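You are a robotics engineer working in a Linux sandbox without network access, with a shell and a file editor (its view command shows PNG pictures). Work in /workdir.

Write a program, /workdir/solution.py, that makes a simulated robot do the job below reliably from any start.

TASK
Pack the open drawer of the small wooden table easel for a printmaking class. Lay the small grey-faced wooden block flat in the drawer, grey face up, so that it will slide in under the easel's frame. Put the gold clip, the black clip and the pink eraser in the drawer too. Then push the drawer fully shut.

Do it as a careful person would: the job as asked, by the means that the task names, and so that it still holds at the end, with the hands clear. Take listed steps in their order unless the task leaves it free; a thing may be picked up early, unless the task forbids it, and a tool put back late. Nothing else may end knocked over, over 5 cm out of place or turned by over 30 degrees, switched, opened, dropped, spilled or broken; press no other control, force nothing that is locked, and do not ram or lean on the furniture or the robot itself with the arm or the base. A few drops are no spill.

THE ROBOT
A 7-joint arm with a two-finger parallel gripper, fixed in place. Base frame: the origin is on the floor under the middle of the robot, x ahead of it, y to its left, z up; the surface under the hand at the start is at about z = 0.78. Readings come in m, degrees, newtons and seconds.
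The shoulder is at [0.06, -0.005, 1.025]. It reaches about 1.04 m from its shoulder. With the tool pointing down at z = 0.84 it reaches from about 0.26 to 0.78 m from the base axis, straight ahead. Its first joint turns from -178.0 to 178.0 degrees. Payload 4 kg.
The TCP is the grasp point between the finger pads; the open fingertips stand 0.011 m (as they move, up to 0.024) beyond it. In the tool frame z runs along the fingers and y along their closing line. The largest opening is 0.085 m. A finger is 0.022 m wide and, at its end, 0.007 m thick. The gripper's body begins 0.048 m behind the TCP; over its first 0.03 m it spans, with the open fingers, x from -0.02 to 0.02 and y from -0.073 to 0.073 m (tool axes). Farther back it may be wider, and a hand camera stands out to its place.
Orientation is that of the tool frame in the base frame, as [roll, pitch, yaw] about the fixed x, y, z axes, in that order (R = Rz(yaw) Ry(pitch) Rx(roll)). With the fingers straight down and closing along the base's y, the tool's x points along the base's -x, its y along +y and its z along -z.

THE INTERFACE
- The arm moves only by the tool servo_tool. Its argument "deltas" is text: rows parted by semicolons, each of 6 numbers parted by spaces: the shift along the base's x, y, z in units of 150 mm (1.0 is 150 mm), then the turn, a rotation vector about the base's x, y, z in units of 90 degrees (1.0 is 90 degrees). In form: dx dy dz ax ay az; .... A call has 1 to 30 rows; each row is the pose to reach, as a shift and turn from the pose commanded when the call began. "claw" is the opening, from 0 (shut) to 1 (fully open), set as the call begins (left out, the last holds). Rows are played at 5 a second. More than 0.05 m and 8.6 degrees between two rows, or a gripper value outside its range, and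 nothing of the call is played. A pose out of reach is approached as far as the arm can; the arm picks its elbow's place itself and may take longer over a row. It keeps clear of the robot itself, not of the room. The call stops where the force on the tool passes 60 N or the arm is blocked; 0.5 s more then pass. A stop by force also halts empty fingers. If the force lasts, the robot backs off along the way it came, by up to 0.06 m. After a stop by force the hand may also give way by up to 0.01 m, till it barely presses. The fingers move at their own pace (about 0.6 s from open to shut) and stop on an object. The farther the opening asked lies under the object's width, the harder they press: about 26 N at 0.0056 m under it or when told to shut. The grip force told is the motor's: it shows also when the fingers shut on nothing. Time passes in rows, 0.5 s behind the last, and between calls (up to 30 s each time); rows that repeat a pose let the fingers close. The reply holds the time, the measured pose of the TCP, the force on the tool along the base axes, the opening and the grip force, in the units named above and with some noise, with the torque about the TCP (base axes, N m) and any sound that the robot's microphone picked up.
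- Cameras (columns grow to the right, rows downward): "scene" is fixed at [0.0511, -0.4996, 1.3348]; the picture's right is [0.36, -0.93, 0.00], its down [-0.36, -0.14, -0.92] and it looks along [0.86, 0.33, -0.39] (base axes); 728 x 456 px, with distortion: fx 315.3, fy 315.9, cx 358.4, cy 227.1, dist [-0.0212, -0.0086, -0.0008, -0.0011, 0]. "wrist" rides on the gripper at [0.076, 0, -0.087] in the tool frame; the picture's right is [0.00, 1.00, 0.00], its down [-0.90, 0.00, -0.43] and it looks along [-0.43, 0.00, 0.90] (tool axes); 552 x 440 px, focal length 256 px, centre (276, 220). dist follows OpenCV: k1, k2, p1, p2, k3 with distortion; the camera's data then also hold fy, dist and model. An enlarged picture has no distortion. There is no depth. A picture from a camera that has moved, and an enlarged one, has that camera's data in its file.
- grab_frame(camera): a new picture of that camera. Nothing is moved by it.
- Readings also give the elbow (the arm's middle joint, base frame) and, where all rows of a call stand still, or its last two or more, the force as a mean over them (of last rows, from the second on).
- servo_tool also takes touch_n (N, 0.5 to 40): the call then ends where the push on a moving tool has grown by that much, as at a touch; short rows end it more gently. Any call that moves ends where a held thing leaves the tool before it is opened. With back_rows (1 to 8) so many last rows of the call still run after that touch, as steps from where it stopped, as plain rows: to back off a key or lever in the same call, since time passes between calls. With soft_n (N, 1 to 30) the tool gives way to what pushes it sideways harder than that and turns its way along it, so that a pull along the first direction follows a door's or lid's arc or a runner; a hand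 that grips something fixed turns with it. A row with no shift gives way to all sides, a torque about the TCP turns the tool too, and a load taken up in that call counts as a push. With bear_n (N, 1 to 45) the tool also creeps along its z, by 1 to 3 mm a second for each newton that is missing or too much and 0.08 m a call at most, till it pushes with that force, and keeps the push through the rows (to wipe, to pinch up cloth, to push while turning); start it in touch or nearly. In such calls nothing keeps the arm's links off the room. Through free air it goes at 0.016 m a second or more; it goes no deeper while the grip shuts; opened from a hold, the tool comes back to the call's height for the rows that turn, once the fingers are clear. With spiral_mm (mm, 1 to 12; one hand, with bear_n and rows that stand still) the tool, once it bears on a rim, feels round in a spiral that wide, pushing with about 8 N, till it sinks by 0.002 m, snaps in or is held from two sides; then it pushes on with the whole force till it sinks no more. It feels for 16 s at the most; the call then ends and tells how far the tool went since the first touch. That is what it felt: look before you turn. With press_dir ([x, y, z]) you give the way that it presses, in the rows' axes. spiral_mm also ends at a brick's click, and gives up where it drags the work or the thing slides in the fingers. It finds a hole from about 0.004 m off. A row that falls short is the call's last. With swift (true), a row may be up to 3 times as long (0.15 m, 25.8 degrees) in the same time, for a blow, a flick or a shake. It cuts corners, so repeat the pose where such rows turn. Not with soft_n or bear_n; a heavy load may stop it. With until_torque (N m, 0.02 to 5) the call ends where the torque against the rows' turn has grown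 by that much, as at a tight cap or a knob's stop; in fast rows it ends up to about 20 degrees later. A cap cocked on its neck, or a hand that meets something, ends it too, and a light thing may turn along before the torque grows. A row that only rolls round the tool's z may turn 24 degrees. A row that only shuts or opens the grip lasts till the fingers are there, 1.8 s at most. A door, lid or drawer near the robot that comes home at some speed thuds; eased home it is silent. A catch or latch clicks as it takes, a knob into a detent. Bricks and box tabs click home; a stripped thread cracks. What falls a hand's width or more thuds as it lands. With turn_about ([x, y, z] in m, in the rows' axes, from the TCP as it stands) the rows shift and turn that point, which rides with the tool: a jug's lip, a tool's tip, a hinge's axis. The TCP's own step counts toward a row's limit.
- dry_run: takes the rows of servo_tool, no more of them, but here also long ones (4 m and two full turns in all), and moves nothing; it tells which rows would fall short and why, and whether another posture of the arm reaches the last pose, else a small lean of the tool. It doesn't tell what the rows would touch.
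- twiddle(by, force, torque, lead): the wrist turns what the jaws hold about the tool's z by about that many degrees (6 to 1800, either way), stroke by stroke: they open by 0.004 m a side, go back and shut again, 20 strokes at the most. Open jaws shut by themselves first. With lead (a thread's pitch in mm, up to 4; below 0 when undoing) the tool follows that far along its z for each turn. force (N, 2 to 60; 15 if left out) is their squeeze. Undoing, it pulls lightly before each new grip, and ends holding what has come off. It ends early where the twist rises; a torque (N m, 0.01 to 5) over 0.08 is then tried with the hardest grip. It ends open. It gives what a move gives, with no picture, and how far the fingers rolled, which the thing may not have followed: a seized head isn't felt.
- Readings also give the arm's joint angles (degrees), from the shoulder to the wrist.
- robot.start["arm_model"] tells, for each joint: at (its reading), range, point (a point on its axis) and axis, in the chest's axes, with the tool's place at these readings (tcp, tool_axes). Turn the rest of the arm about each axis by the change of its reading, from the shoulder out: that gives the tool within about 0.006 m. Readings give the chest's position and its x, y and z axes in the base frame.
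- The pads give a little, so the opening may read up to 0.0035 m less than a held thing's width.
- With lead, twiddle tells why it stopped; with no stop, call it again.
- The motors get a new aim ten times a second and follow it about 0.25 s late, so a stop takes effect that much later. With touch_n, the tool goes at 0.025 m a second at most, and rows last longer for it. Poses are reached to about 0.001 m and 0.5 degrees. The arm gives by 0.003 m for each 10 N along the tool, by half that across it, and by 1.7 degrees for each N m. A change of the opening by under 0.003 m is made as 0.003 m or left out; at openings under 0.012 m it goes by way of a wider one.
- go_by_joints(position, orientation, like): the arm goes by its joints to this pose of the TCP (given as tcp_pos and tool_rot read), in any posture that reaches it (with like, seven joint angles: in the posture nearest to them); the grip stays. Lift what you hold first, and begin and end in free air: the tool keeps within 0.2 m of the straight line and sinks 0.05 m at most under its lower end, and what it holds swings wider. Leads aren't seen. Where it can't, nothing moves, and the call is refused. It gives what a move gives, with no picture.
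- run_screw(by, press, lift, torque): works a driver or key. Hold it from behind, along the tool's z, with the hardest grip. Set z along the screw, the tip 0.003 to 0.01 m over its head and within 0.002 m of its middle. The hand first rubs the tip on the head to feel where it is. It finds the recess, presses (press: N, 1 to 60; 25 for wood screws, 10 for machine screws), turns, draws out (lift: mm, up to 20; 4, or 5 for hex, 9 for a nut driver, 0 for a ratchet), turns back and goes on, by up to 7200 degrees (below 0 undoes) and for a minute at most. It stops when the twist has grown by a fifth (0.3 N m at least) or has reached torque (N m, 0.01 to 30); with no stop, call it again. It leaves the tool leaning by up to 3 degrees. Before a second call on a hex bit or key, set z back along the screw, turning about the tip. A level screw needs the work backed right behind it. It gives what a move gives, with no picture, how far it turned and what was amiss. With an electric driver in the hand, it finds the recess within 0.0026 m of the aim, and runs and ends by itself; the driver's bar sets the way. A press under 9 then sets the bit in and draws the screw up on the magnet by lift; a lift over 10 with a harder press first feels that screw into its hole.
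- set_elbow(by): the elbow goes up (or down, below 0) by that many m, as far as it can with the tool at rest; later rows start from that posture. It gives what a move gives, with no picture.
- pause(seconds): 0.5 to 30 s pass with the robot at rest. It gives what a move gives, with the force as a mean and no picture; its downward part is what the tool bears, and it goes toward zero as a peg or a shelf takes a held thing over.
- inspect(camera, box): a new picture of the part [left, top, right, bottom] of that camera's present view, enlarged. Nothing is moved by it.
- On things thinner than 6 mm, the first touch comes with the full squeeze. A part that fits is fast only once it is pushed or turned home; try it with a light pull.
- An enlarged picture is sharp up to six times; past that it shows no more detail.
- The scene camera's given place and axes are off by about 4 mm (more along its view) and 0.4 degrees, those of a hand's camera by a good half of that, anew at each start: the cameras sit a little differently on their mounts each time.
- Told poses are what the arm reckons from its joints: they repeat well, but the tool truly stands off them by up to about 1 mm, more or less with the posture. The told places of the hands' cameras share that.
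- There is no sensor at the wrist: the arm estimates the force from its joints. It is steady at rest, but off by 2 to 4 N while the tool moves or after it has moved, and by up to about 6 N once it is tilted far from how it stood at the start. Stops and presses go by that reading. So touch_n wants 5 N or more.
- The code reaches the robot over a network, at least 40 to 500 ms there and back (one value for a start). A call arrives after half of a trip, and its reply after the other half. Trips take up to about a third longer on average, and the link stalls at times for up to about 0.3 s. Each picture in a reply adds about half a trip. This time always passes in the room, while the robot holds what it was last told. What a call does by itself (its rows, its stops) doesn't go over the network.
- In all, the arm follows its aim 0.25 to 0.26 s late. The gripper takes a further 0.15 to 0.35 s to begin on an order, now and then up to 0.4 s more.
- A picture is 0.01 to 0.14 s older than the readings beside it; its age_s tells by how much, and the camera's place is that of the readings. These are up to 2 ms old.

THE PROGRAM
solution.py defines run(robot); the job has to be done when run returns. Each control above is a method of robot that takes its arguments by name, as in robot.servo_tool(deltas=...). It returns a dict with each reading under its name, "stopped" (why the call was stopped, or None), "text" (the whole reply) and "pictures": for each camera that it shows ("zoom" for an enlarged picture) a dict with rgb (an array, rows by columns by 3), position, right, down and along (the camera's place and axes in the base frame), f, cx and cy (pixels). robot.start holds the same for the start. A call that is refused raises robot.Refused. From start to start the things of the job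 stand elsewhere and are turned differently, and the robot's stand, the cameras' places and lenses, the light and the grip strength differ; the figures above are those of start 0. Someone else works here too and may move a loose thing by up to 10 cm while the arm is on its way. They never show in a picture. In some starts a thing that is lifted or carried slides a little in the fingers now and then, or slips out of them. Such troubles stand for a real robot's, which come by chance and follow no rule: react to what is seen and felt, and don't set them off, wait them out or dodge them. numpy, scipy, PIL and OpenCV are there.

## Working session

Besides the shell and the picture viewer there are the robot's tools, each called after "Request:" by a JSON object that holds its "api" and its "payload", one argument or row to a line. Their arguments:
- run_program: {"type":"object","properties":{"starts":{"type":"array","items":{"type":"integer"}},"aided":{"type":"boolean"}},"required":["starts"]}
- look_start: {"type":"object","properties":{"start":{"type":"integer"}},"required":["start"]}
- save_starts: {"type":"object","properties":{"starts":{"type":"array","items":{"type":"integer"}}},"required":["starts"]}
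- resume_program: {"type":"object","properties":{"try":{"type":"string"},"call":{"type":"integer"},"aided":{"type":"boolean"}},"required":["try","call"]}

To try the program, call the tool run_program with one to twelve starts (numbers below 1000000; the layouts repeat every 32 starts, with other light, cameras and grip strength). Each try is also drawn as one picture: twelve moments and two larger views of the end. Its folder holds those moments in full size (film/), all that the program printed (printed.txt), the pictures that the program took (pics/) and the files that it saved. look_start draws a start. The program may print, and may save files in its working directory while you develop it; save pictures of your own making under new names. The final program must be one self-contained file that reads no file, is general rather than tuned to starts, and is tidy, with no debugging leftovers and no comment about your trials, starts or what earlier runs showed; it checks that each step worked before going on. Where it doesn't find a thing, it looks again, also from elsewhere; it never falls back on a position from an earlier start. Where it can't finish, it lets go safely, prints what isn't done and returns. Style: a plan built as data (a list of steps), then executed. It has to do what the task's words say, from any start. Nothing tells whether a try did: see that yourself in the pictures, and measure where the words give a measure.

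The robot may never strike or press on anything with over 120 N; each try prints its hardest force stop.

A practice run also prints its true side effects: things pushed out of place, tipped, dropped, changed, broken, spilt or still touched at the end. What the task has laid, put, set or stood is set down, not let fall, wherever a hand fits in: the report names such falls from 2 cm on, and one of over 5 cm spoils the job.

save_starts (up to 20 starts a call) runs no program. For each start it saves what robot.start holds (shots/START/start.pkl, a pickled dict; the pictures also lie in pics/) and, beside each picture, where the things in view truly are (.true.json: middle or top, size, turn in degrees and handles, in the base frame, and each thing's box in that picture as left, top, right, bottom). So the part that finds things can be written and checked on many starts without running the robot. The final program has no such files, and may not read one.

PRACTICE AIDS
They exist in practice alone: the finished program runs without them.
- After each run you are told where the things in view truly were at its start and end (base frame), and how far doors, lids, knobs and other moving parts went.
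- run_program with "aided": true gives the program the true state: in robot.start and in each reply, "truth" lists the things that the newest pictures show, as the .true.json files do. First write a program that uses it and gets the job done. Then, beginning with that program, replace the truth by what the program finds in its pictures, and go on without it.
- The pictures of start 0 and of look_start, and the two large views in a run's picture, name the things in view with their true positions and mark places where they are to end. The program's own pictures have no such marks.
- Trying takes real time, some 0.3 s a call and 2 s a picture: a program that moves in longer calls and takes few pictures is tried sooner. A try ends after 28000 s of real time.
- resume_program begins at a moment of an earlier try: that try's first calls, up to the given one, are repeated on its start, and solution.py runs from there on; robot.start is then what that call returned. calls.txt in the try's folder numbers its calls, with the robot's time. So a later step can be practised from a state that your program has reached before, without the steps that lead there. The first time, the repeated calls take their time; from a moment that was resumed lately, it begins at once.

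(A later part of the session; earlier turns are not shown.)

```bash
cd /workdir && cat src/e_job.py; cat devhook.py build.sh dev.py t7.py
```

```text
# ---------------------------------------------------------------- the job

LEAN = 25.0  # the tool leans this much to reach the drawer and stay clear of the canvas ledge
PUSH_LEAN = 42.0
CARRY_H = 0.04
TOUCH_N = 8.0
TRIES = 6
SURVEY_POSES = [pose(x, y, z) @ pointing(lean) for x, y, z, lean in (
    (0.46, 0.0, 1.10, 15), (0.44, 0.42, 1.10, 5), (0.44, -0.3, 1.10, 5),
    (0.52, 0.15, 1.00, 0), (0.52, -0.35, 1.00, 5), (0.36, -0.15, 1.02, -12),
    (0.36, 0.3, 1.02, -12), (0.40, 0.6, 1.00, 5), (0.54, 0.45, 1.00, 10))]
DRAWER_VIEWS = [pose(0.02, 0, 0.17) @ pointing(15), pose(-0.03, 0.03, 0.13) @ pointing(28),
                pose(0.03, -0.04, 0.2) @ pointing(12)]
TABLE_GRID = ground_grid((0.2, 0.8), (-0.7, 0.9), TABLE_Z, 0.004)


@dataclass
class Hold:
    """A thing in the jaws; `frame` is its pose in the tool frame."""
    thing: Thing
    shape: Shape
    grip: Grip
    frame: np.ndarray

    @property
    def tips(self):
        return pose(z=tip_reach(self.grip.width))

    @property
    def release_opening(self):
        return min(self.grip.width + 0.006, 0.085)

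    def upright(self):
        """The tool's pose that brings the thing level onto z = 0, the fingertips over the origin."""
        up = (pointing(LEAN) @ self.frame)[:3, 2]
        lean = LEAN + np.clip(np.degrees(np.arctan2(up[0], up[2])), -10, 10)
        tool = pointing(lean) @ inverse(self.tips)
        lowest = min(self.shape.bounds(tool @ self.frame)[0][2], -0.011 * np.sin(np.radians(lean)))
        return shifted(tool, z=-lowest)


def clearance(points, obstacles):
    """The least distance from the obstacles for each set of points (last axes: point, xyz)."""
    return np.min([shape.distance(apply(inverse(frame), points)).min(-1)
                   for shape, frame in obstacles], axis=0)


class Job:
    def __init__(self, robot):
        self.arm = Arm(robot)
        self.camera = Camera(self.arm)
        self.drawer = self.case = None
        self.on_table, self.in_drawer = {}, {}
        self.last_place = {}
        self.hold = None

    # ----- places

    def staging(self, height):
        """The tool's pose over the free table in front of the drawer."""
        return self.drawer @ pose(x=-0.2, z=height) @ pointing(LEAN)

    def surroundings(self, *without):
        things = {**self.on_table, **self.in_drawer}
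        return ([(DRAWER, self.drawer), (CASE, self.case)]
                + [(seen.shape, seen.frame) for thing, seen in things.items() if thing not in without])

    def obstacles(self, *without):
        return self.surroundings(*without) + [(KEEP_OUT, self.case)]

    def withdraw(self):
        """Lift the empty hand and, if it is near the easel, take it back over the free table."""
        tool = self.arm.aim
        self.arm.glide(shifted(tool, z=max(0.0, TABLE_Z + 0.1 - tool[2, 3])))
        if self.drawer is not None:
            x, y, z = (inverse(self.drawer) @ self.arm.aim)[:3, 3]
            if x > -0.12 and abs(y) < 0.3:
                back = self.drawer[:3, :3] @ [-0.2 - x, 0, max(0.0, 0.14 - z)]
                self.arm.glide(shifted(self.arm.aim, *back), step=0.04)

    # ----- looking

    def get_ready(self):
        self.arm.set_jaws(0.085)
        self.arm.swing(SURVEY_POSES[0])
        self.camera.calibrate()

    def survey(self):
        """Look over the table till the drawer and all the things have been seen."""
        drawer = None
        for tool in SURVEY_POSES:
            self.arm.swing(tool)
            view = self.camera.look()
            drawer = drawer or view.find_drawer()
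            for thing in THINGS:
                seen = best_of([self.on_table.get(thing), view.find(thing, TABLE_GRID)])
                if seen:
                    self.on_table[thing] = seen
            if drawer and len(self.on_table) == len(THINGS):
                break
        if drawer is None:
            raise Stuck("the drawer was not found")
        self.drawer = drawer.frame

    def view_drawer(self, tool):
        """A picture of the drawer from a pose in its frame; brings the drawer's pose up to date."""
        if not self.arm.glide(self.drawer @ tool, step=0.04):
            raise Mishap("the hand did not get over the drawer")
        view = self.camera.look()
        seen = view.match_drawer(self.drawer, (0.03, 0.012, 0, 0, 0, 2), 0.002)
        if seen is None:
            return None
        self.drawer = seen.frame
        return view

    def measure_drawer(self):
        self.arm.swing(self.staging(0.2))
        for tool in DRAWER_VIEWS:
            view = self.view_drawer(pose(x=-0.03) @ tool)
            if view:
                case, score, _ = view.fit(CASE, self.drawer @ pose(x=0.1), (0.03, 0, 0, 0, 0, 0),
                                          screens=[(DRAWER, self.drawer)])
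                if score > 0.15:
                    self.case = case
                    self.withdraw()
                    return
        raise Stuck("the drawer could not be measured")

    def spot_in_drawer(self, view, thing):
        """Look for the thing on the drawer's floor, then on top of the block."""
        screens = self.surroundings(thing)
        levels = [FLOOR_H]
        if thing is not WOOD_BLOCK and WOOD_BLOCK in self.in_drawer:
            levels.append(self.height_in_drawer(self.in_drawer[WOOD_BLOCK]))
        for level in levels:
            grid = apply(self.drawer, ground_grid((0, INNER_BACK), (-INNER_HALF, INNER_HALF), level, 0.003))
            seen = view.find(thing, grid, screens)
            if seen:
                return seen
        return None

    def height_in_drawer(self, seen):
        return seen.shape.bounds(inverse(self.drawer) @ seen.frame)[1][2]

    def look_in_drawer(self, things):
        """Note where these things lie in the drawer; return those that weren't seen there."""
        missing = list(things)
        for tool in DRAWER_VIEWS:
            view = self.view_drawer(tool)
            for thing in list(missing) if view else []:
                seen = self.spot_in_drawer(view, thing)
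                if seen:
                    self.in_drawer[thing] = seen
                    missing.remove(thing)
            if not missing:
                break
        for thing in missing:
            self.in_drawer.pop(thing, None)
        self.withdraw()
        return missing

    def spot_on_table(self, thing, near=None, radius=0.14):
        """Take a picture and look for the thing on the table, or only round a point of it."""
        grid = TABLE_GRID
        if near is not None:
            grid = ground_grid(near[0] + np.array([-radius, radius]),
                               near[1] + np.array([-radius, radius]), TABLE_Z, 0.003)
        seen = self.camera.look().find(thing, grid, self.surroundings(thing))
        if seen:
            self.on_table[thing] = seen
        else:
            self.on_table.pop(thing, None)
        return seen

    def search(self, thing):
        """Find the thing again: where it was last, in the drawer, then all over the table."""
        self.arm.set_jaws(0.085)
        place = self.last_place.get(thing)
        by_drawer = place is not None and apply(inverse(self.drawer), place)[0] > -0.03
        if place is not None and not by_drawer:
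            x, y, _ = place - self.arm.pivots[0]
            bearing = pose(*self.arm.pivots[0][:2], yaw=np.degrees(np.arctan2(y, x)))
            reach = np.clip(np.hypot(x, y) - 0.02, 0.33, 0.6)
            self.arm.swing(bearing @ pose(x=reach, z=TABLE_Z + 0.22) @ pointing(0))
            if self.spot_on_table(thing, place, 0.2):
                return
        self.arm.swing(self.staging(0.16))
        if not self.look_in_drawer([thing]):
            return
        for tool in [self.drawer @ pose(x=-0.1, z=0.18) @ pointing(5)] + SURVEY_POSES:
            self.arm.swing(tool)
            if self.spot_on_table(thing):
                return
        raise Stuck(f"the {thing.name} was not found")

    # ----- picking up

    def hover(self, tool, height):
        """A pose over the given one, drawn in a little to stay within reach."""
        x, y, _ = tool[:3, 3] - self.arm.pivots[0]
        inward = 0.25 * height * np.clip((np.hypot(x, y) - 0.5) / 0.2, 0, 1) / np.hypot(x, y)
        return shifted(tool, -x * inward, -y * inward, height)

    def choose_grasp(self, thing, seen):
        """The grip and the tool's pose in the thing's frame that are best within reach."""
        options = sorted(product(thing.grips, (LEAN, LEAN - 10, LEAN + 8), (0, 7, -7, 14, -14, 20, -20)),
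                         key=lambda o: o[0].cost + abs(o[1] - LEAN) / 5 + abs(o[2]) / 5)
        usable = []
        for grip, lean, roll in options:
            cost = grip.cost + abs(lean - LEAN) / 5 + abs(roll) / 5
            if usable and cost > usable[0][0] + 1:
                break
            lowest = 0.011 * np.sin(np.radians(lean)) + (grip.width / 2 + 0.0075) * np.sin(np.radians(abs(roll)))
            tips = shifted(grip.frame, z=max(0.0, lowest + 0.002 - grip.frame[2, 3]))
            local = tips @ pointing(lean, roll) @ pose(z=-tip_reach(grip.width))
            tool = seen.frame @ local
            if clearance(apply(tool, hand_body(grip.opening).points), self.obstacles(thing)) < 0.003:
                continue
            postures = [self.arm.posture(frame) for frame in (tool, self.hover(tool, 0.1))]
            if all(joints is not None for joints in postures):
                usable.append((cost + abs(postures[0][6]) / 180, grip, local))
        if not usable:
            raise Mishap(f"the {thing.name} cannot be reached")
        return min(usable, key=lambda option: option[0])[1:]

    def confirm(self, thing, expected):
        """Look again from close by. Returns the thing's pose if it still lies as expected."""
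        self.last_place[thing] = expected[:3, 3]
        seen = self.spot_on_table(thing, expected[:3, 3])
        if seen is None:
            raise Mishap(f"the {thing.name} is not where it was")
        twins = [seen.frame] + ([] if seen.shape is CLIP else [seen.frame @ pose(yaw=180)])
        for frame in twins:
            if is_near(frame, expected, 0.015, 10):
                return frame
        raise Mishap(f"the {thing.name} lies elsewhere than expected")

    def pick(self, thing):
        frame = self.on_table[thing].frame
        grip, local = self.choose_grasp(thing, self.on_table[thing])
        self.arm.set_jaws(grip.opening)
        self.arm.swing(self.hover(frame @ local, 0.1))
        frame = self.confirm(thing, frame)
        if not self.arm.glide(shifted(frame @ local, z=0.03)):
            raise Mishap(f"the hand did not get over the {thing.name}")
        frame = self.confirm(thing, frame)
        shape = self.on_table.pop(thing).shape
        self.arm.glide(shifted(frame @ local, z=0.026), frame @ local, step=0.005, touch=TOUCH_N)
        if not is_near(self.arm.tool, frame @ local, 0.004, 3):
            raise Mishap(f"the fingers met something on the way down to the {thing.name}")
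        self.arm.set_jaws(0.0)
        if not -0.006 < self.arm.opening - grip.width < 0.005:
            self.arm.set_jaws(grip.opening)
            raise Mishap(f"the fingers did not get a proper hold of the {thing.name}")
        held = inverse(self.arm.tool) @ frame
        held[1, 3] -= apply(held, grip.frame[:3, 3])[1]  # the jaws centre what they shut on
        self.hold = Hold(thing, shape, grip, held)

    # ----- carrying and laying down

    def check_hold(self):
        hold = self.hold
        self.last_place[hold.thing] = (self.arm.tool @ hold.frame)[:3, 3]
        if self.arm.opening < hold.grip.width - 0.008:
            self.hold = None
            raise Mishap(f"the {hold.thing.name} slipped out of the fingers")

    def move_load(self, *goals, **options):
        arrived = self.arm.glide(*goals, **options)
        if not arrived:
            self.arm.play([self.arm.aim] * 4)
        self.check_hold()
        return arrived

    def measure_hold(self):
        """See how the thing sits in the fingers now."""
        hold, view = self.hold, self.camera.look()
        frame = view.tool @ hold.frame
        for spans, step in (((0.018, 0, 0.015, 0, 30, 0), 0.003), ((0.002, 0.002, 0.002, 4, 4, 4), 0.0015)):
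            pads = inverse(frame) @ view.tool @ hold.tips @ pose(z=-0.008)
            frame, score, _ = view.fit(hold.shape, frame, spans, about=pads, step=step)
        if score > 0.15:
            hold.frame = inverse(view.tool) @ frame
        if slope(hold.upright() @ hold.frame) > (8 if hold.thing.must_lie_flat else 30):
            raise Mishap(f"the {hold.thing.name} hangs askew in the fingers")

    def carry(self):
        """Bring the held thing low over the table to the front of the drawer, and turn it there."""
        arm = self.arm
        goal = self.drawer @ pose(x=-0.2, z=CARRY_H) @ self.hold.upright()
        lifted = self.hover(arm.aim, CARRY_H)
        swept = pose(yaw=arm.azimuth(goal) - arm.azimuth(lifted)) @ lifted
        swept[:2, 3] = goal[:2, 3]
        if not (self.move_load(lifted, step=0.01) and self.move_load(swept, step=0.03)):
            arm.settle_elbow()
            self.move_load(swept, step=0.03)
        # Turn the way round that keeps the last joint within its range.
        unwind = arm.side * 40 - arm.joints[6]
        turn = unwind + wrap(heading(goal) - heading(arm.aim) - unwind)
        halfway = pose(yaw=turn / 2) @ arm.aim
        halfway[:3, 3] = goal[:3, 3]
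        for stage in (halfway, goal):
            if not self.move_load(stage):
                arm.settle_elbow()
                if not self.move_load(stage):
                    raise Mishap("the hand did not get to the front of the drawer")
        arm.settle_elbow()
        self.check_hold()

    def choose_spot(self):
        """The tool's pose, in the drawer's frame, that lays the thing down with room all round."""
        hold = self.hold
        upright = hold.upright()
        load = apply(upright @ hold.frame, hold.shape.points)
        points = np.vstack([load, apply(upright, hand_body(hold.release_opening).points)])
        spots = ground_grid((0.02, 0.095), (-0.09, 0.09), FLOOR_H, 0.002).reshape(-1, 3)
        spots = spots[spots[:, 0] + load[:, 0].max() < INNER_BACK - 0.004]
        spots = spots[spots[:, 0] + load[:, 0].min() > FRONT_THICK]
        spot = self.roomiest(spots, points, self.obstacles())
        if spot is None and WOOD_BLOCK in self.in_drawer:
            block = self.in_drawer[WOOD_BLOCK]
            spots[:, 2] = self.height_in_drawer(block)
            over = apply(inverse(block.frame) @ self.drawer, spots + load.mean(0))
            on_block = (np.abs(over[:, :2]) < [0.035, 0.022]).all(1)
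            spot = self.roomiest(spots[on_block], points, self.obstacles(WOOD_BLOCK))
        if spot is None:
            raise Stuck(f"there is no room in the drawer for the {hold.thing.name}")
        return shifted(upright, *spot)

    def roomiest(self, spots, points, obstacles):
        """The spot that best joins room for these points with nearness to the grip's own spot."""
        detours = 0.1 * np.linalg.norm(spots[:, :2] - self.hold.grip.spot, axis=1)
        best, best_merit = None, -np.inf
        for batch in np.array_split(np.argsort(detours), len(spots) // 100 + 1):
            if len(batch) == 0 or 0.006 - detours[batch[0]] < best_merit:
                break
            placed = apply(self.drawer, spots[batch, None] + points)
            room = np.min([clearance(placed + [0, 0, z], obstacles) for z in (0, 0.02)], axis=0)
            merit = np.where(room > 0.001, np.minimum(room, 0.006) - detours[batch], -np.inf)
            if merit.max() > best_merit:
                best, best_merit = spots[batch[merit.argmax()]], merit.max()
        return best

    def over(self, spot):
        """The pose over a spot at which the thing passes over the lip and the drawer's contents."""
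        base = spot[2, 3] - self.hold.upright()[2, 3]
        highest = max([LIP_H + 0.002] + [self.height_in_drawer(seen) for seen in self.in_drawer.values()])
        return shifted(spot, z=highest + 0.008 - base)

    def lay(self):
        """Bring the thing in through the notch in the drawer's front and set it down."""
        self.measure_hold()
        spot = self.choose_spot()
        entry = self.over(spot)
        entry[1, 3] = np.clip(entry[1, 3], -0.01, 0.01)
        gate = entry.copy()
        gate[0, 3] = -0.1
        if not (self.move_load(self.drawer @ gate)
                and self.move_load(self.drawer @ entry, self.drawer @ self.over(spot), step=0.005, touch=TOUCH_N)):
            raise Mishap("the way into the drawer was blocked")
        before = self.hold.frame
        self.measure_hold()
        if not is_near(before, self.hold.frame, 0.003, 4):
            spot = self.choose_spot()
            self.move_load(self.drawer @ self.over(spot), step=0.005, touch=TOUCH_N)
        self.set_down(self.drawer @ spot, 0.006)

    def set_down(self, tool, tolerance):
        """Lower the thing till it bears on what is under it, and let go."""
        self.move_load(shifted(tool, z=-0.002), step=0.003, touch=TOUCH_N)
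        if self.arm.tool[2, 3] - tool[2, 3] > tolerance:
            raise Mishap(f"the {self.hold.thing.name} met something on its way down")
        self.arm.set_jaws(self.hold.release_opening)
        self.hold = None
        self.arm.glide(shifted(self.arm.aim, z=0.03), step=0.01)

    def put_back(self):
        """Set the held thing down on a free part of the table, to take it up anew."""
        hold, arm = self.hold, self.arm
        x, y, _ = (inverse(self.drawer) @ arm.aim)[:3, 3]
        if x > -0.1 and abs(y) < INNER_HALF:
            raised = self.over(inverse(self.drawer) @ arm.aim)
            centred = shifted(raised, y=-raised[1, 3])
            way_out = (raised, centred, shifted(centred, x=-0.15 - x))
            self.move_load(*(self.drawer @ frame for frame in way_out), step=0.005, touch=2 * TOUCH_N)
        level = pose(yaw=heading(arm.aim) - 180) @ hold.upright()
        places = [shifted(level, *apply(self.drawer, [x, y, 0]))
                  for x, y in product((-0.2, -0.26), (0, 0.08, -0.08, 0.16))]
        others = [(seen.shape, seen.frame) for seen in self.on_table.values()] + [(DRAWER, self.drawer)]
        place = max(places, key=lambda tool: min(0.05, clearance(apply(tool @ hold.frame, hold.shape.points), others)))
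        self.move_load(shifted(place, z=CARRY_H))
        self.set_down(place, np.inf)

    def let_go(self):
        """Get the hand empty and clear."""
        try:
            if self.hold:
                self.put_back()
        except Mishap as mishap:
            print(f"{mishap}".capitalize())
        self.withdraw()

    def is_packed(self, thing):
        seen = self.in_drawer.get(thing)
        if seen is None:
            return False
        low, high = seen.shape.bounds(inverse(self.drawer) @ seen.frame)
        return low[0] > FRONT_THICK - 0.004 and high[2] < ROOF_H - 0.003

    def pack(self, thing):
        for _ in range(TRIES):
            try:
                if thing not in self.on_table and thing not in self.in_drawer:
                    self.search(thing)
                if thing in self.on_table:
                    self.pick(thing)
                    self.carry()
                    self.lay()
                    self.look_in_drawer([thing])
                if self.is_packed(thing):
                    return
            except Mishap as mishap:
                print(f"{mishap}; trying again".capitalize())
                self.let_go()
        raise Stuck(f"the {thing.name} would not go into the drawer")

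    def check_contents(self):
        self.arm.swing(self.staging(0.16))
        for thing in self.look_in_drawer(THINGS):
            self.pack(thing)

    # ----- shutting

    def gap(self):
        """How far the drawer stands open, as last seen."""
        return (inverse(self.drawer) @ self.case)[0, 3]

    def push(self, force):
        """Push on the middle of the lip with the shut fingers till the drawer is felt to be home."""
        arm, lean = self.arm, np.radians(PUSH_LEAN)
        tips = pose(x=-0.01 * np.cos(lean), z=LIP_H - 0.0045 - 0.01 * np.sin(lean))
        contact = tips @ pointing(PUSH_LEAN) @ pose(z=-tip_reach(0))
        start, home = self.drawer @ pose(x=-0.015) @ contact, self.drawer @ pose(x=self.gap()) @ contact
        arm.set_jaws(0.0)
        if not (arm.glide(start @ pose(z=-0.05)) and arm.glide(start, step=0.005, touch=TOUCH_N)):
            raise Mishap("the fingers did not get to the drawer's front")
        ahead = self.drawer[:3, 0]
        arm.glide(shifted(home, *(-0.006 * ahead)), step=0.005, touch=force)
        if (home - arm.tool)[:3, 3] @ ahead < 0.012:
            arm.glide(shifted(home, *(0.006 * ahead)), step=0.0007, touch=force / 2)
        short = (home - arm.tool)[:3, 3] @ ahead
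        arm.glide(shifted(arm.aim, *(-0.03 * ahead)))
        arm.glide(shifted(arm.aim, *(-0.06 * ahead + [0, 0, 0.08])))
        self.drawer = self.drawer @ pose(x=self.gap() - short)

    def shut(self):
        self.arm.swing(self.staging(0.12))
        for force in (14.0, 26.0, 40.0):
            self.push(force)
            self.arm.set_jaws(0.085)
            self.arm.glide(self.case @ pose(x=-0.07, z=0.12) @ pointing(15), step=0.04)
            self.drawer, score, _ = self.camera.look().fit(DRAWER_FRONT, self.drawer, (0.02, 0, 0, 0, 0, 0))
            if score > 0.2 and self.gap() < 0.003:
                self.withdraw()
                return
        raise Stuck("the drawer would not shut")


PLAN = [
    ("get the arm and the camera ready", Job.get_ready, ()),
    ("find the things", Job.survey, ()),
    ("measure the drawer", Job.measure_drawer, ()),
    ("lay the block flat in the drawer", Job.pack, (WOOD_BLOCK,)),
    ("put the gold clip in the drawer", Job.pack, (GOLD_CLIP,)),
    ("put the black clip in the drawer", Job.pack, (BLACK_CLIP,)),
    ("put the eraser in the drawer", Job.pack, (PINK_ERASER,)),
    ("check that everything is in the drawer", Job.check_contents, ()),
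    ("push the drawer shut", Job.shut, ()),
]


def run(robot):
    job = Job(robot)
    for number, (title, step, arguments) in enumerate(PLAN):
        try:
            step(job, *arguments)
        except (Mishap, Stuck, robot.Refused) as trouble:
            job.let_go()
            print(f"Stopped: {trouble}. Not done: " + "; ".join(entry[0] for entry in PLAN[number:]))
            return
        print(f"Done: {title}")


# ==== DEV HOOKS ====
import pickle as _pk, time as _tm
np.set_printoptions(precision=4, suppress=True, linewidth=200)
_LOG=[]; _T={}
def _truth(r):
    for o in r.get('truth',[]) or []:
        _T.setdefault('last',{})
    if r.get('truth'): _T['now']=r['truth']
def _p(F): return '(%.4f %.4f %.4f y%.1f s%.1f)'%(*F[:3,3],heading(F),slope(F))
def _tr(th):
    nm={'block':'lino block','eraser':'eraser'}.get(th.name,'drawing board clip')
    return [(o['centre'],o['yaw'],o['tilt']) for o in _T.get('now',[]) if o['name']==nm]
_note=Arm.note
def note(self,reply,goal):
    ok=_note(self,reply,goal); sh,tu=difference(goal,self.tool)
    print('   mv t=%.0f %s err %.1fmm %.1fd w=%.4f F=%s q=%s %s'%(reply['clock'],_p(goal)[:22]+')',1000*np.linalg.norm(sh),np.linalg.norm(tu),reply['gripper_width'],reply['ft_force'],np.round(reply['joint angles']).astype(int).tolist(),
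        '' if ok else 'NOT '+str(reply['stopped'])), *[l for l in reply['text'].split('\n') if not l.startswith(('clock','tcp_pos','tool_rot','ft_','gripper_w','finger_f','joint','elbow','chest'))])
    return ok
Arm.note=note
def look(self, mask_hand=True):
    r=self.arm.robot.grab_frame(camera="wrist"); _truth(r); picture=r["pictures"]["wrist"]
    tool = self.frame_of(picture) @ self.to_tool
    import sys
    who=sys._getframe(1).f_code.co_name
    j=_T['job']
    _LOG.append(dict(pic={k:(cv2.imencode('.png',v)[1] if k=='rgb' else v) for k,v in picture.items()},tool=tool,opening=self.arm.opening,err=self.mount_error,who=who,truth=r.get('truth'),drawer=j.drawer,case=j.case,
        hold=(j.hold.thing.name,j.hold.frame.copy(),j.hold.grip.width) if j.hold else None, inside={t.name:s.frame for t,s in j.in_drawer.items()},table={t.name:s.frame for t,s in j.on_table.items()}))
    print('  look',len(_LOG)-1,who)
    return View(picture, tool, self.arm.opening if mask_hand else None, self.mount_error)
Camera.look=look
_find=View.find
def find(self,thing,grid,screens=()):
    r=_find(self,thing,grid,screens)
    print('  find',thing.name,(_p(r.frame),round(r.score,2),np.round(self.colour_shares(thing,r.shape,r.frame,screens),2)) if r else None,_tr(thing))
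    return r
View.find=find
def _wrapm(name,after):
    f=getattr(Job,name)
    def g(self,*a,**k):
        r=None
        try:
            r=f(self,*a,**k); return r
        finally:
            try: print('  '+name,after(self,r,*a))
            except Exception as e: print('  '+name,'-')
    setattr(Job,name,g)
_wrapm('measure_hold',lambda s,r:(_p(s.arm.tool@s.hold.frame),'slope',round(slope(pointing(LEAN)@s.hold.frame),1),s.hold.frame[:3,3],_tr(s.hold.thing)))
_wrapm('view_drawer',lambda s,r,*a:(_p(s.drawer),r is not None,[(o['handles'],o['now']) for o in _T.get('now',[]) if o['name']=='table easel drawer']))
_wrapm('choose_spot',lambda s,r:((r@s.hold.tips)[:3,3],'gap',round(s.gap(),4)))
_wrapm('choose_grasp',lambda s,r,*a:(r[0].width,np.round(Rotation.from_matrix(r[1][:3,:3]).as_euler('xyz',degrees=True))))
_wrapm('push',lambda s,r,*a:s.gap())
_wrapm('withdraw',lambda s,r,*a:s.gap())
_init=Job.__init__
def init(self,robot):
    _init(self,robot); _T['job']=self
Job.__init__=init
_run=run
def run(robot):
    try: _run(robot)
    finally: _pk.dump(_LOG,open('log.pkl','wb'))
#!/bin/bash
cd /workdir; cat src/*.py > solution.py
if [ "$1" != final ]; then cat devhook.py $2 >> solution.py; fi
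python3 -c "import ast;ast.parse(open('solution.py').read())"
import pickle,json,glob,os,sys
for f in sorted(glob.glob('/workdir/src/*.py')): exec(compile(open(f).read(),f,'exec'))
from mont import mont
CAM_IN_TOOL=np.array([[0,1,0],[-0.9027,0,-0.4304],[-0.4304,0,0.9027]])
def tool_of(c):
    ax=np.array([c['right'],c['down'],c['along']]);R=Rotation.from_matrix(ax.T@CAM_IN_TOOL).as_matrix()
    T=np.eye(4);T[:3,:3]=R;T[:3,3]=np.array(c['position'])-R@[0.0765,0,-0.0866];return T
def load(path):
    c=json.load(open(path.replace('.png','.json')));c['rgb']=cv2.imread(path)[...,::-1].copy();return c
def draw(v,items,scale=2,mask=False):
    im=cv2.resize(v.rgb,None,fx=scale,fy=scale,interpolation=cv2.INTER_CUBIC)
    if mask:
        cs,_=cv2.findContours(cv2.resize((v.clear<.5).astype(np.uint8),None,fx=scale,fy=scale),cv2.RETR_LIST,cv2.CHAIN_APPROX_NONE);cv2.drawContours(im,cs,-1,(255,0,255),1)
    for k,(sh,T) in enumerate(items):
        p,_,_=v.edges_in_sight(sh,T)
        for u in (v.project(apply(T,p))+.5)*scale-.5: cv2.circle(im,(int(u[0]*8),int(u[1]*8)),8,[(0,255,0),(0,0,255),(255,0,0),(0,255,255)][k%4],-1,cv2.LINE_AA,3)
    return im
def starts(): return sorted(int(os.path.basename(p)) for p in glob.glob('/workdir/shots/*'))
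np.set_printoptions(precision=4,suppress=True,linewidth=160)
from dev import *
class Rb: pass
for s in (0,1):
    r=Rb();r.start=pickle.load(open(f'shots/{s}/start.pkl','rb'));j=Job(r)
    for t in SURVEY_POSES: print(j.arm.posture(t))
    for x,y in((.7168,-.015),(.7668,-.065),(.7668,.035)):
        j.drawer=pose(x,y,.78);j.case=j.drawer@pose(x=.11)
        print([j.arm.posture(t) is not None for t in [j.staging(h) for h in(.06,.12,.16,.2)]+[j.drawer@v for v in DRAWER_VIEWS]+[j.drawer@pose(x=-0.1, z=0.18) @ pointing(5),j.drawer@pose(.072,-.07,.06)@pointing(25),j.drawer@pose(.072,-.07,.06)@pointing(15),j.case @ pose(x=-0.07, z=0.12) @ pointing(15),j.drawer@pose(-.07,0,.06)@pointing(42)]])
```

```bash
cd /workdir && python3 - <<'E'
import re
s=open('src/e_job.py').read()
s=s.replace("(0.46, 0.0, 1.10, 15), (0.44, 0.42","(0.48, 0.0, 1.08, 10), (0.44, 0.42").replace("(0.40, 0.6, 1.00, 5)","(0.38, 0.55, 1.00, 5)")
open('src/e_job.py','w').write(s)
E
python3 t7.py; ./build.sh
```

```text
[ 62.6044  23.2788  90.      94.2752 151.7029 -77.3619  29.8031]
[ 71.7799  39.4126  55.      50.7549 150.5142 -97.6537 -30.9091]
[ -7.6985  26.0349  55.      72.3936 154.6304 -89.2535  59.0245]
[ 50.5667  32.7457  55.      82.7911 153.1014 -78.3326   5.5108]
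[-13.5041  42.9739  55.      65.6685 141.5699 -84.5159  62.2104]
[ 32.5697  35.3024  90.      98.5585 155.0165 -88.674   61.6283]
[ 72.9568  30.2916  55.      83.5849 151.635  -90.4816 -16.6155]
[ 79.2467  52.5336  55.      44.5603 142.5936 -92.934  -43.6153]
[ 64.5228  52.1142  55.      46.4629 144.1721 -86.5981 -27.8223]
[True, True, True, True, True, True, True, True, True, True, True, True]
[True, True, True, True, True, True, True, True, True, True, True, True]
[True, True, True, True, True, True, True, True, True, True, True, True]
[ -51.8359   19.1275  -70.       91.1796 -158.4144  -73.0394  -20.2954]
[  29.9922   42.2046  -55.       48.1939 -141.0428 -100.0582  -67.7037]
[ -71.1367   29.3429  -55.       69.7821 -158.089   -87.4746   20.863 ]
[ -12.9476   36.0615  -55.       80.2185 -150.544   -78.7307  -42.4449]
[ -62.7874   45.921   -55.       63.085  -145.2588  -82.1775   15.9146]
[ -62.0885   22.0218  -55.       95.6367 -160.5062  -84.2185    3.0826]
[   2.4396   40.3011  -70.       80.8383 -153.7107  -88.3855  -70.4862]
[  46.3397   55.1182  -55.       42.041  -132.5138  -95.3854  -79.3298]
[  30.2485   54.7229  -55.       43.9396 -128.7492  -90.9483  -64.5598]
[True, True, True, True, True, True, True, True, True, True, True, True]
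[True, True, True, True, True, True, True, True, True, True, True, True]
[True, True, True, True, True, True, True, True, True, True, True, True]
```

Request:
{"api": "run_program", "payload": {
  "starts": [0],
  "aided": true
}}

```text
start 0: the program crashed; ended at 144 s after 57 calls; force stops 0; side effects: lino block is still touched; picture: runs/007_start0/film.png
truly, at the start (base frame, m): lino block middle [0.593, -0.043, 0.789], turned -135.0 degrees; table easel drawer compartment top [0.805, -0.015, 0.791], turned -90.0 degrees; drawing board clip middle [0.386, 0.588, 0.785], turned -45.0 degrees; drawing board clip middle [0.441, 0.139, 0.785], turned -30.0 degrees; eraser middle [0.489, -0.226, 0.786], turned -178.0 degrees; table easel drawer middle [0.809, -0.015, 0.802], slid to 0.11 (shut 0.0, open 0.12); sketchbook middle [0.709, -0.288, 0.818], turned -101.0 degrees; desk second upper drawer middle [0.435, -0.318, 0.717], slid to 0.0 (shut 0.0, open 0.336); board clip jaw middle [0.438, 0.134, 0.791], turned to -0.0 degrees (shut 0.0, open 28.0); art book middle [0.704, -0.286, 0.803], turned -103.0 degrees; sketchbook middle [0.707, -0.286, 0.786], turned -101.0 degrees
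truly, at the end (base frame, m): lino block middle [0.532, -0.013, 0.829], turned 0.0 degrees; table easel drawer compartment top [0.805, -0.015, 0.791], turned -90.0 degrees; drawing board clip middle [0.386, 0.588, 0.785], turned -45.0 degrees; eraser middle [0.489, -0.226, 0.786], turned -178.0 degrees; table easel drawer middle [0.809, -0.015, 0.802], slid to 0.11 (shut 0.0, open 0.12); board clip jaw middle [0.438, 0.134, 0.791], turned to -0.0 degrees (shut 0.0, open 28.0); art book middle [0.704, -0.286, 0.803], turned -103.0 degrees; desk second upper drawer middle [0.435, -0.318, 0.717], slid to 0.0 (shut 0.0, open 0.336); sketchbook middle [0.709, -0.288, 0.818], turned -101.0 degrees; sketchbook middle [0.707, -0.286, 0.786], turned -101.0 degrees; round brush middle [0.782, 0.211, 0.861], turned 145.0 degrees; desk second lower drawer middle [0.435, -0.318, 0.652], slid to 0.0 (shut 0.0, open 0.336); round brush middle [0.783, 0.231, 0.859], turned 168.0 degrees; brush cup middle [0.805, 0.22, 0.826], turned 180.0 degrees; round brush middle [0.807, 0.24, 0.851], turned 169.0 degrees; round brush middle [0.828, 0.221, 0.858], turned 133.0 degrees
truly, parts that move: table easel drawer slides from 0 (shut) to 120 (open) mm: 110 at the start, 110 to 110 on the way, 110 at the end; desk second upper drawer slides from 0 (shut) to 336 (open) mm: 0 at the start, 0 to 0 on the way, 0 at the end; board clip jaw turns from 0 (shut) to 28 (open) degrees: -0 at the start, -0 to -0 on the way, -0 at the end; board clip jaw turns from 0 (shut) to 28 (open) degrees: -0 at the start, -0 to -0 on the way, -0 at the end; desk first upper drawer slides from 0 (shut) to 336 (open) mm: 0 at the start, 0 to 0 on the way, 0 at the end; board clip jaw turns from 0 (shut) to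 28 (open) degrees: -0 at the start, -0 to -0 on the way, -0 at the end; desk first lower drawer slides from 0 (shut) to 336 (open) mm: 0 at the start, 0 to 0 on the way, 0 at the end; desk second lower drawer slides from 0 (shut) to 336 (open) mm: 0 at the start, 0 to 0 on the way, 0 at the end
 146, -45, -65] 
   mv t=132 (0.5106 -0.0142 0.8005) err 0.4mm 0.0d w=0.0748 F=[-0.1, 0.4, 2.7] q=[52, 57, 63, 106, 146, -45, -65]  mean force: [0.09, 0.32, 2.59]
   mv t=134 (0.5106 -0.0142 0.8405) err 0.2mm 0.1d w=0.0748 F=[-0.2, -1.5, -2.4] q=[54, 53, 66, 104, 150, -49, -66] 
   mv t=135 (0.5097 -0.0135 0.8405) err 0.5mm 0.2d w=0.0748 F=[-1.0, -0.9, -1.3] q=[54, 53, 66, 105, 150, -49, -66] 
   mv t=137 (0.5097 -0.0135 0.8406) err 0.2mm 0.2d w=0.0748 F=[1.4, 0.4, 0.0] q=[47, 36, 49, 122, 154, -17, -26] 
   mv t=139 (0.5097 -0.0135 0.8406) err 0.8mm 0.1d w=0.0748 F=[0.2, 0.2, -0.5] q=[-4, 26, -2, 128, 157, -1, 25] 
   mv t=143 (0.5097 -0.0135 0.8406) err 0.5mm 0.1d w=0.0748 F=[1.9, 0.8, -2.4] q=[36, 34, 53, 130, 90, -29, 89] 
  look 12 measure_hold
  measure_hold ('(0.5346 -0.0131 0.8200 y179.9 s0.1)', 'slope', np.float64(0.0), array([-0.0136, -0.    ,  0.0291]), [([0.532, -0.013, 0.829], 0.0, 0)])
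Traceback (most recent call last):
  File "solution.py", line 1155, in run
    try: _run(robot)
         ~~~~^^^^^^^
  File "solution.py", line 1089, in run
    step(job, *arguments)
    ~~~~^^^^^^^^^^^^^^^^^
  File "solution.py", line 1021, in pack
    self.lay()
    ~~~~~~~~^^
  File "solution.py", line 955, in lay
    self.measure_hold()
    ~~~~~~~~~~~~~~~~~^^
  File "solution.py", line 1138, in g
    r=f(self,*a,**k); return r
  File "solution.py", line 884, in measure_hold
    frame, score, _ = view.fit(hold.shape, frame, spans, about=pads, step=step)
                      ~~~~~~~~^^^^^^^^^^^^^^^^^^^^^^^^^^^^^^^^^^^^^^^^^^^^^^^^^
  File "solution.py", line 329, in fit
    scores = self.edge_scores(points, tangents, frames, 0.6 * step * pixels_per_m)
  File "solution.py", line 307, in edge_scores
    xx, xy, yy = np.moveaxis(self.sample(self.tensor(blur), pixels), 2, 0)
                             ~~~~~~~~~~~^^^^^^^^^^^^^^^^^^^^^^^^^^^
  File "solution.py", line 278, in sample
    return cv2.remap(image, pixels[..., 0], pixels[..., 1], cv2.INTER_LINEAR)
           ~~~~~~~~~^^^^^^^^^^^^^^^^^^^^^^^^^^^^^^^^^^^^^^^^^^^^^^^^^^^^^^^^^
cv2.error: OpenCV(4.12.0) /io/opencv/modules/imgproc/src/imgwarp.cpp:1713: error: (-215:Assertion failed) dst.cols < SHRT_MAX && dst.rows < SHRT_MAX && src.cols < SHRT_MAX && src.rows < SHRT_MAX in function 'remap'
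```

```bash
cd /workdir && cat runs/007_start0/printed.txt | cut -c1-260
```

```text
   mv t=2 (0.4347 -0.1509 1.0971) err 0.2mm 0.0d w=0.0853 F=[-0.3, -0.2, -0.3] q=[2, 13, 31, 84, -7, 85, -151]  mean force: [-0.13, -0.24, -0.18]
   mv t=10 (0.5031 -0.1629 1.1230) err 0.7mm 0.5d w=0.0853 F=[3.5, 0.1, -2.2] q=[0, -10, 20, 130, 11, 0, -12] 
   mv t=17 (0.5029 -0.1634 1.1229) err 1.0mm 0.3d w=0.0853 F=[2.9, 0.5, -0.8] q=[-2, -10, 18, 130, 11, 0, -12] 
   mv t=25 (0.4800 0.0000 1.0800 ) err 0.3mm 0.2d w=0.0853 F=[3.0, 0.3, -1.0] q=[63, 24, 92, 94, 151, -78, 31] 
  look 0 calibrate
Done: get the arm and the camera ready
   mv t=27 (0.4800 0.0000 1.0800 ) err 0.5mm 0.3d w=0.0853 F=[2.2, -1.5, -0.9] q=[63, 24, 90, 94, 151, -78, 30] 
  look 1 survey
  find block ('(0.5931 -0.0413 0.7800 y44.8 s0.0)', np.float64(0.42), array([0.82, 1.  ])) [([0.593, -0.043, 0.789], -135.0, 0)]
  find gold clip None [([0.386, 0.588, 0.785], -45.0, 0), ([0.441, 0.139, 0.785], -30.0, 0)]
  find black clip ('(0.4401 0.1402 0.7800 y-119.6 s0.0)', np.float64(0.49), array([0.9, 1. ])) [([0.386, 0.588, 0.785], -45.0, 0), ([0.441, 0.139, 0.785], -30.0, 0)]
  find eraser ('(0.4885 -0.2242 0.7800 y1.3 s0.0)', np.float64(0.37), array([0.8, 1. ])) [([0.489, -0.226, 0.786], -178.0, 0)]
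   mv t=34 (0.4400 0.4200 1.1000 ) err 0.4mm 0.1d w=0.0853 F=[2.0, -2.9, -0.1] q=[72, 40, 56, 51, 150, -98, -30] 
  look 2 survey
  find block ('(0.5920 -0.0386 0.7800 y46.1 s0.0)', np.float64(0.3), array([0.67, 1.  ])) [([0.593, -0.043, 0.789], -135.0, 0)]
  find gold clip ('(0.3844 0.5910 0.7800 y-132.8 s0.0)', np.float64(0.36), array([0.91, 1.  ])) [([0.386, 0.588, 0.785], -45.0, 0), ([0.441, 0.139, 0.785], -30.0, 0)]
  find black clip None [([0.386, 0.588, 0.785], -45.0, 0), ([0.441, 0.139, 0.785], -30.0, 0)]
  find eraser None [([0.489, -0.226, 0.786], -178.0, 0)]
Done: find the things
   mv t=40 (0.5168 -0.0130 0.9800) err 0.4mm 0.4d w=0.0853 F=[1.4, 1.2, 0.7] q=[44, 12, 56, 117, 154, -34, 28] 
   mv t=42 (0.7068 -0.0134 0.9500) err 0.5mm 0.2d w=0.0853 F=[-2.2, -1.6, -0.1] q=[21, 45, 46, 70, 142, -64, 25] 
  look 3 view_drawer
  view_drawer ('(0.7160 -0.0139 0.7800 y-0.1 s0.0)', True, [([[0.715, -0.015, 0.798]], 0.11)])
   mv t=44 (0.7068 -0.0134 0.9500) err 0.4mm 0.2d w=0.0853 F=[-1.8, -1.6, 0.0] q=[21, 45, 46, 70, 142, -64, 25]  mean force: [-1.67, -1.58, -0.05]
   mv t=46 (0.5160 -0.0130 0.9500) err 0.9mm 0.1d w=0.0853 F=[4.2, 1.4, -0.5] q=[38, 21, 53, 110, 151, -45, 29] 
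  withdraw 0.1122500000000003
Done: measure the drawer
  choose_grasp (0.075, array([180.,  25.,  -0.]))
   mv t=48 (0.5160 -0.0130 0.9500) err 0.6mm 0.2d w=0.0853 F=[4.2, 1.4, -0.4] q=[38, 21, 53, 110, 151, -45, 29]  mean force: [4.17, 1.33, -0.48]
   mv t=56 (0.6040 -0.0239 0.9005) err 0.2mm 0.4d w=0.0853 F=[0.0, -0.2, 1.4] q=[27, 62, 58, 55, 153, -95, -117] 
  look 4 spot_on_table
  find block ('(0.5909 -0.0444 0.7800 y45.2 s0.0)', np.float64(0.32), array([0.8, 1. ])) [([0.593, -0.043, 0.789], -135.0, 0)]
   mv t=59 (0.6080 -0.0272 0.8305) err 0.2mm 0.1d w=0.0853 F=[0.5, -1.3, 1.0] q=[26, 67, 56, 58, 152, -88, -118] 
  look 5 spot_on_table
  find block ('(0.5908 -0.0450 0.7800 y45.5 s0.0)', np.float64(0.26), array([0.7, 1. ])) [([0.593, -0.043, 0.789], -135.0, 0)]
   mv t=62 (0.6078 -0.0276 0.8005) err 0.4mm 0.2d w=0.0853 F=[-0.3, -1.1, 0.7] q=[26, 69, 55, 59, 150, -85, -118] 
   mv t=64 (0.6078 -0.0276 0.8005) err 0.6mm 0.2d w=0.0748 F=[-1.8, -0.6, 3.8] q=[26, 69, 55, 59, 150, -85, -118]  mean force: [-1.16, -0.79, 1.82]
   mv t=66 (0.6054 -0.0275 0.8405) err 0.6mm 0.3d w=0.0644 F=[1.0, -1.2, -0.4] q=[27, 66, 56, 59, 152, -88, -117] NOT stopped in row 6: the held thing left the tool; the commanded pose is now the measured one stopped in row 6: the held thing left the tool; the
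   mv t=68 (0.6052 -0.0270 0.8405) err 0.3mm 0.1d w=0.0000 F=[1.0, -1.2, -0.4] q=[27, 66, 56, 59, 152, -88, -117]  mean force: [1.01, -1.12, -0.39]
The block slipped out of the fingers; trying again
   mv t=69 (0.6052 -0.0270 0.8800) err 0.4mm 0.1d w=0.0000 F=[-0.5, -1.7, 1.0] q=[27, 63, 58, 56, 153, -93, -117] 
   mv t=70 (0.5160 -0.0268 0.9200) err 0.6mm 0.1d w=0.0000 F=[2.4, -1.8, 2.5] q=[37, 52, 62, 79, 158, -85, -112] 
  withdraw 0.1122500000000003
   mv t=73 (0.5160 -0.0268 0.9200) err 0.7mm 0.1d w=0.0848 F=[2.3, -1.8, 2.6] q=[37, 52, 62, 79, 158, -85, -112]  mean force: [2.34, -1.83, 2.53]
   mv t=80 (0.5679 -0.0428 1.0000) err 0.6mm 0.3d w=0.0848 F=[0.5, -0.9, -0.8] q=[25, 36, 54, 77, 152, -81, 23] 
  look 6 spot_on_table
  find block ('(0.5906 -0.0400 0.7800 y45.6 s0.0)', np.float64(0.43), array([0.89, 1.  ])) [([0.592, -0.041, 0.789], -134.0, 0)]
  choose_grasp (0.075, array([180.,  25.,  -0.]))
   mv t=83 (0.5679 -0.0428 1.0000) err 0.5mm 0.3d w=0.0848 F=[0.3, -1.0, -0.7] q=[25, 36, 54, 77, 152, -81, 23]  mean force: [0.35, -0.89, -0.86]
   mv t=91 (0.6015 -0.0224 0.9005) err 0.3mm 0.3d w=0.0848 F=[0.5, -0.7, 2.7] q=[27, 61, 58, 56, 154, -95, -117] 
  look 7 spot_on_table
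  find block ('(0.5901 -0.0421 0.7800 y45.5 s0.0)', np.float64(0.33), array([0.8, 1. ])) [([0.592, -0.041, 0.789], -134.0, 0)]
   mv t=94 (0.6071 -0.0247 0.8305) err 0.6mm 0.3d w=0.0848 F=[-0.5, -3.0, 2.8] q=[27, 66, 56, 58, 152, -88, -118] 
  look 8 spot_on_table
  find block ('(0.5898 -0.0425 0.7800 y45.6 s0.0)', np.float64(0.25), array([0.7, 1. ])) [([0.592, -0.041, 0.789], -134.0, 0)]
   mv t=97 (0.6068 -0.0252 0.8005) err 0.5mm 0.3d w=0.0848 F=[-0.5, -0.4, 2.8] q=[27, 69, 55, 60, 150, -85, -118] 
   mv t=99 (0.6068 -0.0252 0.8005) err 0.4mm 0.3d w=0.0748 F=[-0.1, -0.3, 3.0] q=[27, 69, 55, 60, 150, -85, -118]  mean force: [-0.15, -0.39, 3.0]
   mv t=101 (0.6044 -0.0251 0.8405) err 0.4mm 0.3d w=0.0748 F=[0.1, -1.8, -0.8] q=[27, 66, 57, 59, 151, -88, -117] 
   mv t=103 (0.5097 -0.0135 0.8405) err 0.9mm 0.2d w=0.0748 F=[1.2, -1.9, 0.1] q=[38, 57, 58, 85, 154, -76, -113] 
   mv t=105 (0.5097 -0.0135 0.8407) err 0.9mm 0.1d w=0.0644 F=[-0.8, 0.8, 0.9] q=[54, 46, 60, 113, 154, -34, -52] NOT stopped in row 10: the held thing left the tool; the commanded pose is now the measured one stopped in row 10: the held thing left the tool; t
   mv t=107 (0.5093 -0.0127 0.8408) err 0.4mm 0.1d w=0.0000 F=[1.3, -0.2, 0.2] q=[54, 46, 60, 113, 154, -34, -51]  mean force: [1.19, 0.0, 0.24]
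The block slipped out of the fingers; trying again
   mv t=108 (0.5093 -0.0127 0.8800) err 0.7mm 0.1d w=0.0000 F=[-0.2, 0.2, 0.3] q=[57, 43, 66, 111, 156, -40, -51] 
  withdraw 0.1122500000000003
   mv t=111 (0.5093 -0.0127 0.8800) err 0.6mm 0.1d w=0.0848 F=[-0.1, 0.2, 0.1] q=[57, 43, 66, 111, 156, -40, -51]  mean force: [-0.25, 0.22, 0.18]
   mv t=116 (0.4990 -0.0340 1.0000) err 0.2mm 0.2d w=0.0848 F=[0.5, -2.8, -0.5] q=[32, 26, 55, 91, 158, -74, 22] 
  look 9 spot_on_table
  find block ('(0.5129 -0.0355 0.7800 y95.0 s0.0)', np.float64(0.42), array([0.91, 1.  ])) [([0.512, -0.037, 0.789], -85.0, 0)]
  choose_grasp (0.075, array([180.,  25.,  -0.]))
   mv t=118 (0.4990 -0.0340 1.0000) err 0.3mm 0.3d w=0.0848 F=[0.2, -2.7, -0.4] q=[32, 26, 55, 91, 158, -74, 22]  mean force: [0.29, -2.72, -0.42]
   mv t=124 (0.5108 -0.0113 0.9005) err 0.6mm 0.0d w=0.0848 F=[0.7, -1.8, 2.6] q=[56, 48, 71, 101, 155, -56, -67] 
  look 10 spot_on_table
  find block ('(0.5116 -0.0377 0.7800 y94.7 s0.0)', np.float64(0.35), array([0.8 , 0.99])) [([0.512, -0.037, 0.789], -85.0, 0)]
   mv t=126 (0.5096 -0.0135 0.8305) err 0.9mm 0.3d w=0.0848 F=[0.9, 0.4, 1.9] q=[53, 54, 65, 105, 149, -48, -65] 
  look 11 spot_on_table
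  find block ('(0.5125 -0.0384 0.7800 y94.7 s0.0)', np.float64(0.28), array([0.69, 1.  ])) [([0.512, -0.037, 0.789], -85.0, 0)]
   mv t=129 (0.5106 -0.0142 0.8005) err 0.4mm 0.1d w=0.0848 F=[0.4, 0.8, 2.4] q=[52, 57, 63, 106, 146, -45, -65] 
   mv t=132 (0.5106 -0.0142 0.8005) err 0.4mm 0.0d w=0.0748 F=[-0.1, 0.4, 2.7] q=[52, 57, 63, 106, 146, -45, -65]  mean force: [0.09, 0.32, 2.59]
   mv t=134 (0.5106 -0.0142 0.8405) err 0.2mm 0.1d w=0.0748 F=[-0.2, -1.5, -2.4] q=[54, 53, 66, 104, 150, -49, -66] 
   mv t=135 (0.5097 -0.0135 0.8405) err 0.5mm 0.2d w=0.0748 F=[-1.0, -0.9, -1.3] q=[54, 53, 66, 105, 150, -49, -66] 
   mv t=137 (0.5097 -0.0135 0.8406) err 0.2mm 0.2d w=0.0748 F=[1.4, 0.4, 0.0] q=[47, 36, 49, 122, 154, -17, -26] 
   mv t=139 (0.5097 -0.0135 0.8406) err 0.8mm 0.1d w=0.0748 F=[0.2, 0.2, -0.5] q=[-4, 26, -2, 128, 157, -1, 25] 
   mv t=143 (0.5097 -0.0135 0.8406) err 0.5mm 0.1d w=0.0748 F=[1.9, 0.8, -2.4] q=[36, 34, 53, 130, 90, -29, 89] 
  look 12 measure_hold
  measure_hold ('(0.5346 -0.0131 0.8200 y179.9 s0.1)', 'slope', np.float64(0.0), array([-0.0136, -0.    ,  0.0291]), [([0.532, -0.013, 0.829], 0.0, 0)])
Traceback (most recent call last):
  File "solution.py", line 1155, in run
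    try: _run(robot)
         ~~~~^^^^^^^
  File "solution.py", line 1089, in run
    step(job, *arguments)
    ~~~~^^^^^^^^^^^^^^^^^
  File "solution.py", line 1021, in pack
    self.lay()
    ~~~~~~~~^^
  File "solution.py", line 955, in lay
    self.measure_hold()
    ~~~~~~~~~~~~~~~~~^^
  File "solution.py", line 1138, in g
    r=f(self,*a,**k); return r
  File "solution.py", line 884, in measure_hold
    frame, score, _ = view.fit(hold.shape, frame, spans, about=pads, step=step)
                      ~~~~~~~~^^^^^^^^^^^^^^^^^^^^^^^^^^^^^^^^^^^^^^^^^^^^^^^^^
  File "solution.py", line 329, in fit
    scores = self.edge_scores(points, tangents, frames, 0.6 * step * pixels_per_m)
  File "solution.py", line 307, in edge_scores
    xx, xy, yy = np.moveaxis(self.sample(self.tensor(blur), pixels), 2, 0)
                             ~~~~~~~~~~~^^^^^^^^^^^^^^^^^^^^^^^^^^^
  File "solution.py", line 278, in sample
    return cv2.remap(image, pixels[..., 0], pixels[..., 1], cv2.INTER_LINEAR)
           ~~~~~~~~~^^^^^^^^^^^^^^^^^^^^^^^^^^^^^^^^^^^^^^^^^^^^^^^^^^^^^^^^^
cv2.error: OpenCV(4.12.0) /io/opencv/modules/imgproc/src/imgwarp.cpp:1713: error: (-215:Assertion failed) dst.cols < SHRT_MAX && dst.rows < SHRT_MAX && src.cols < SHRT_MAX && src.rows < SHRT_MAX in function 'remap'
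```

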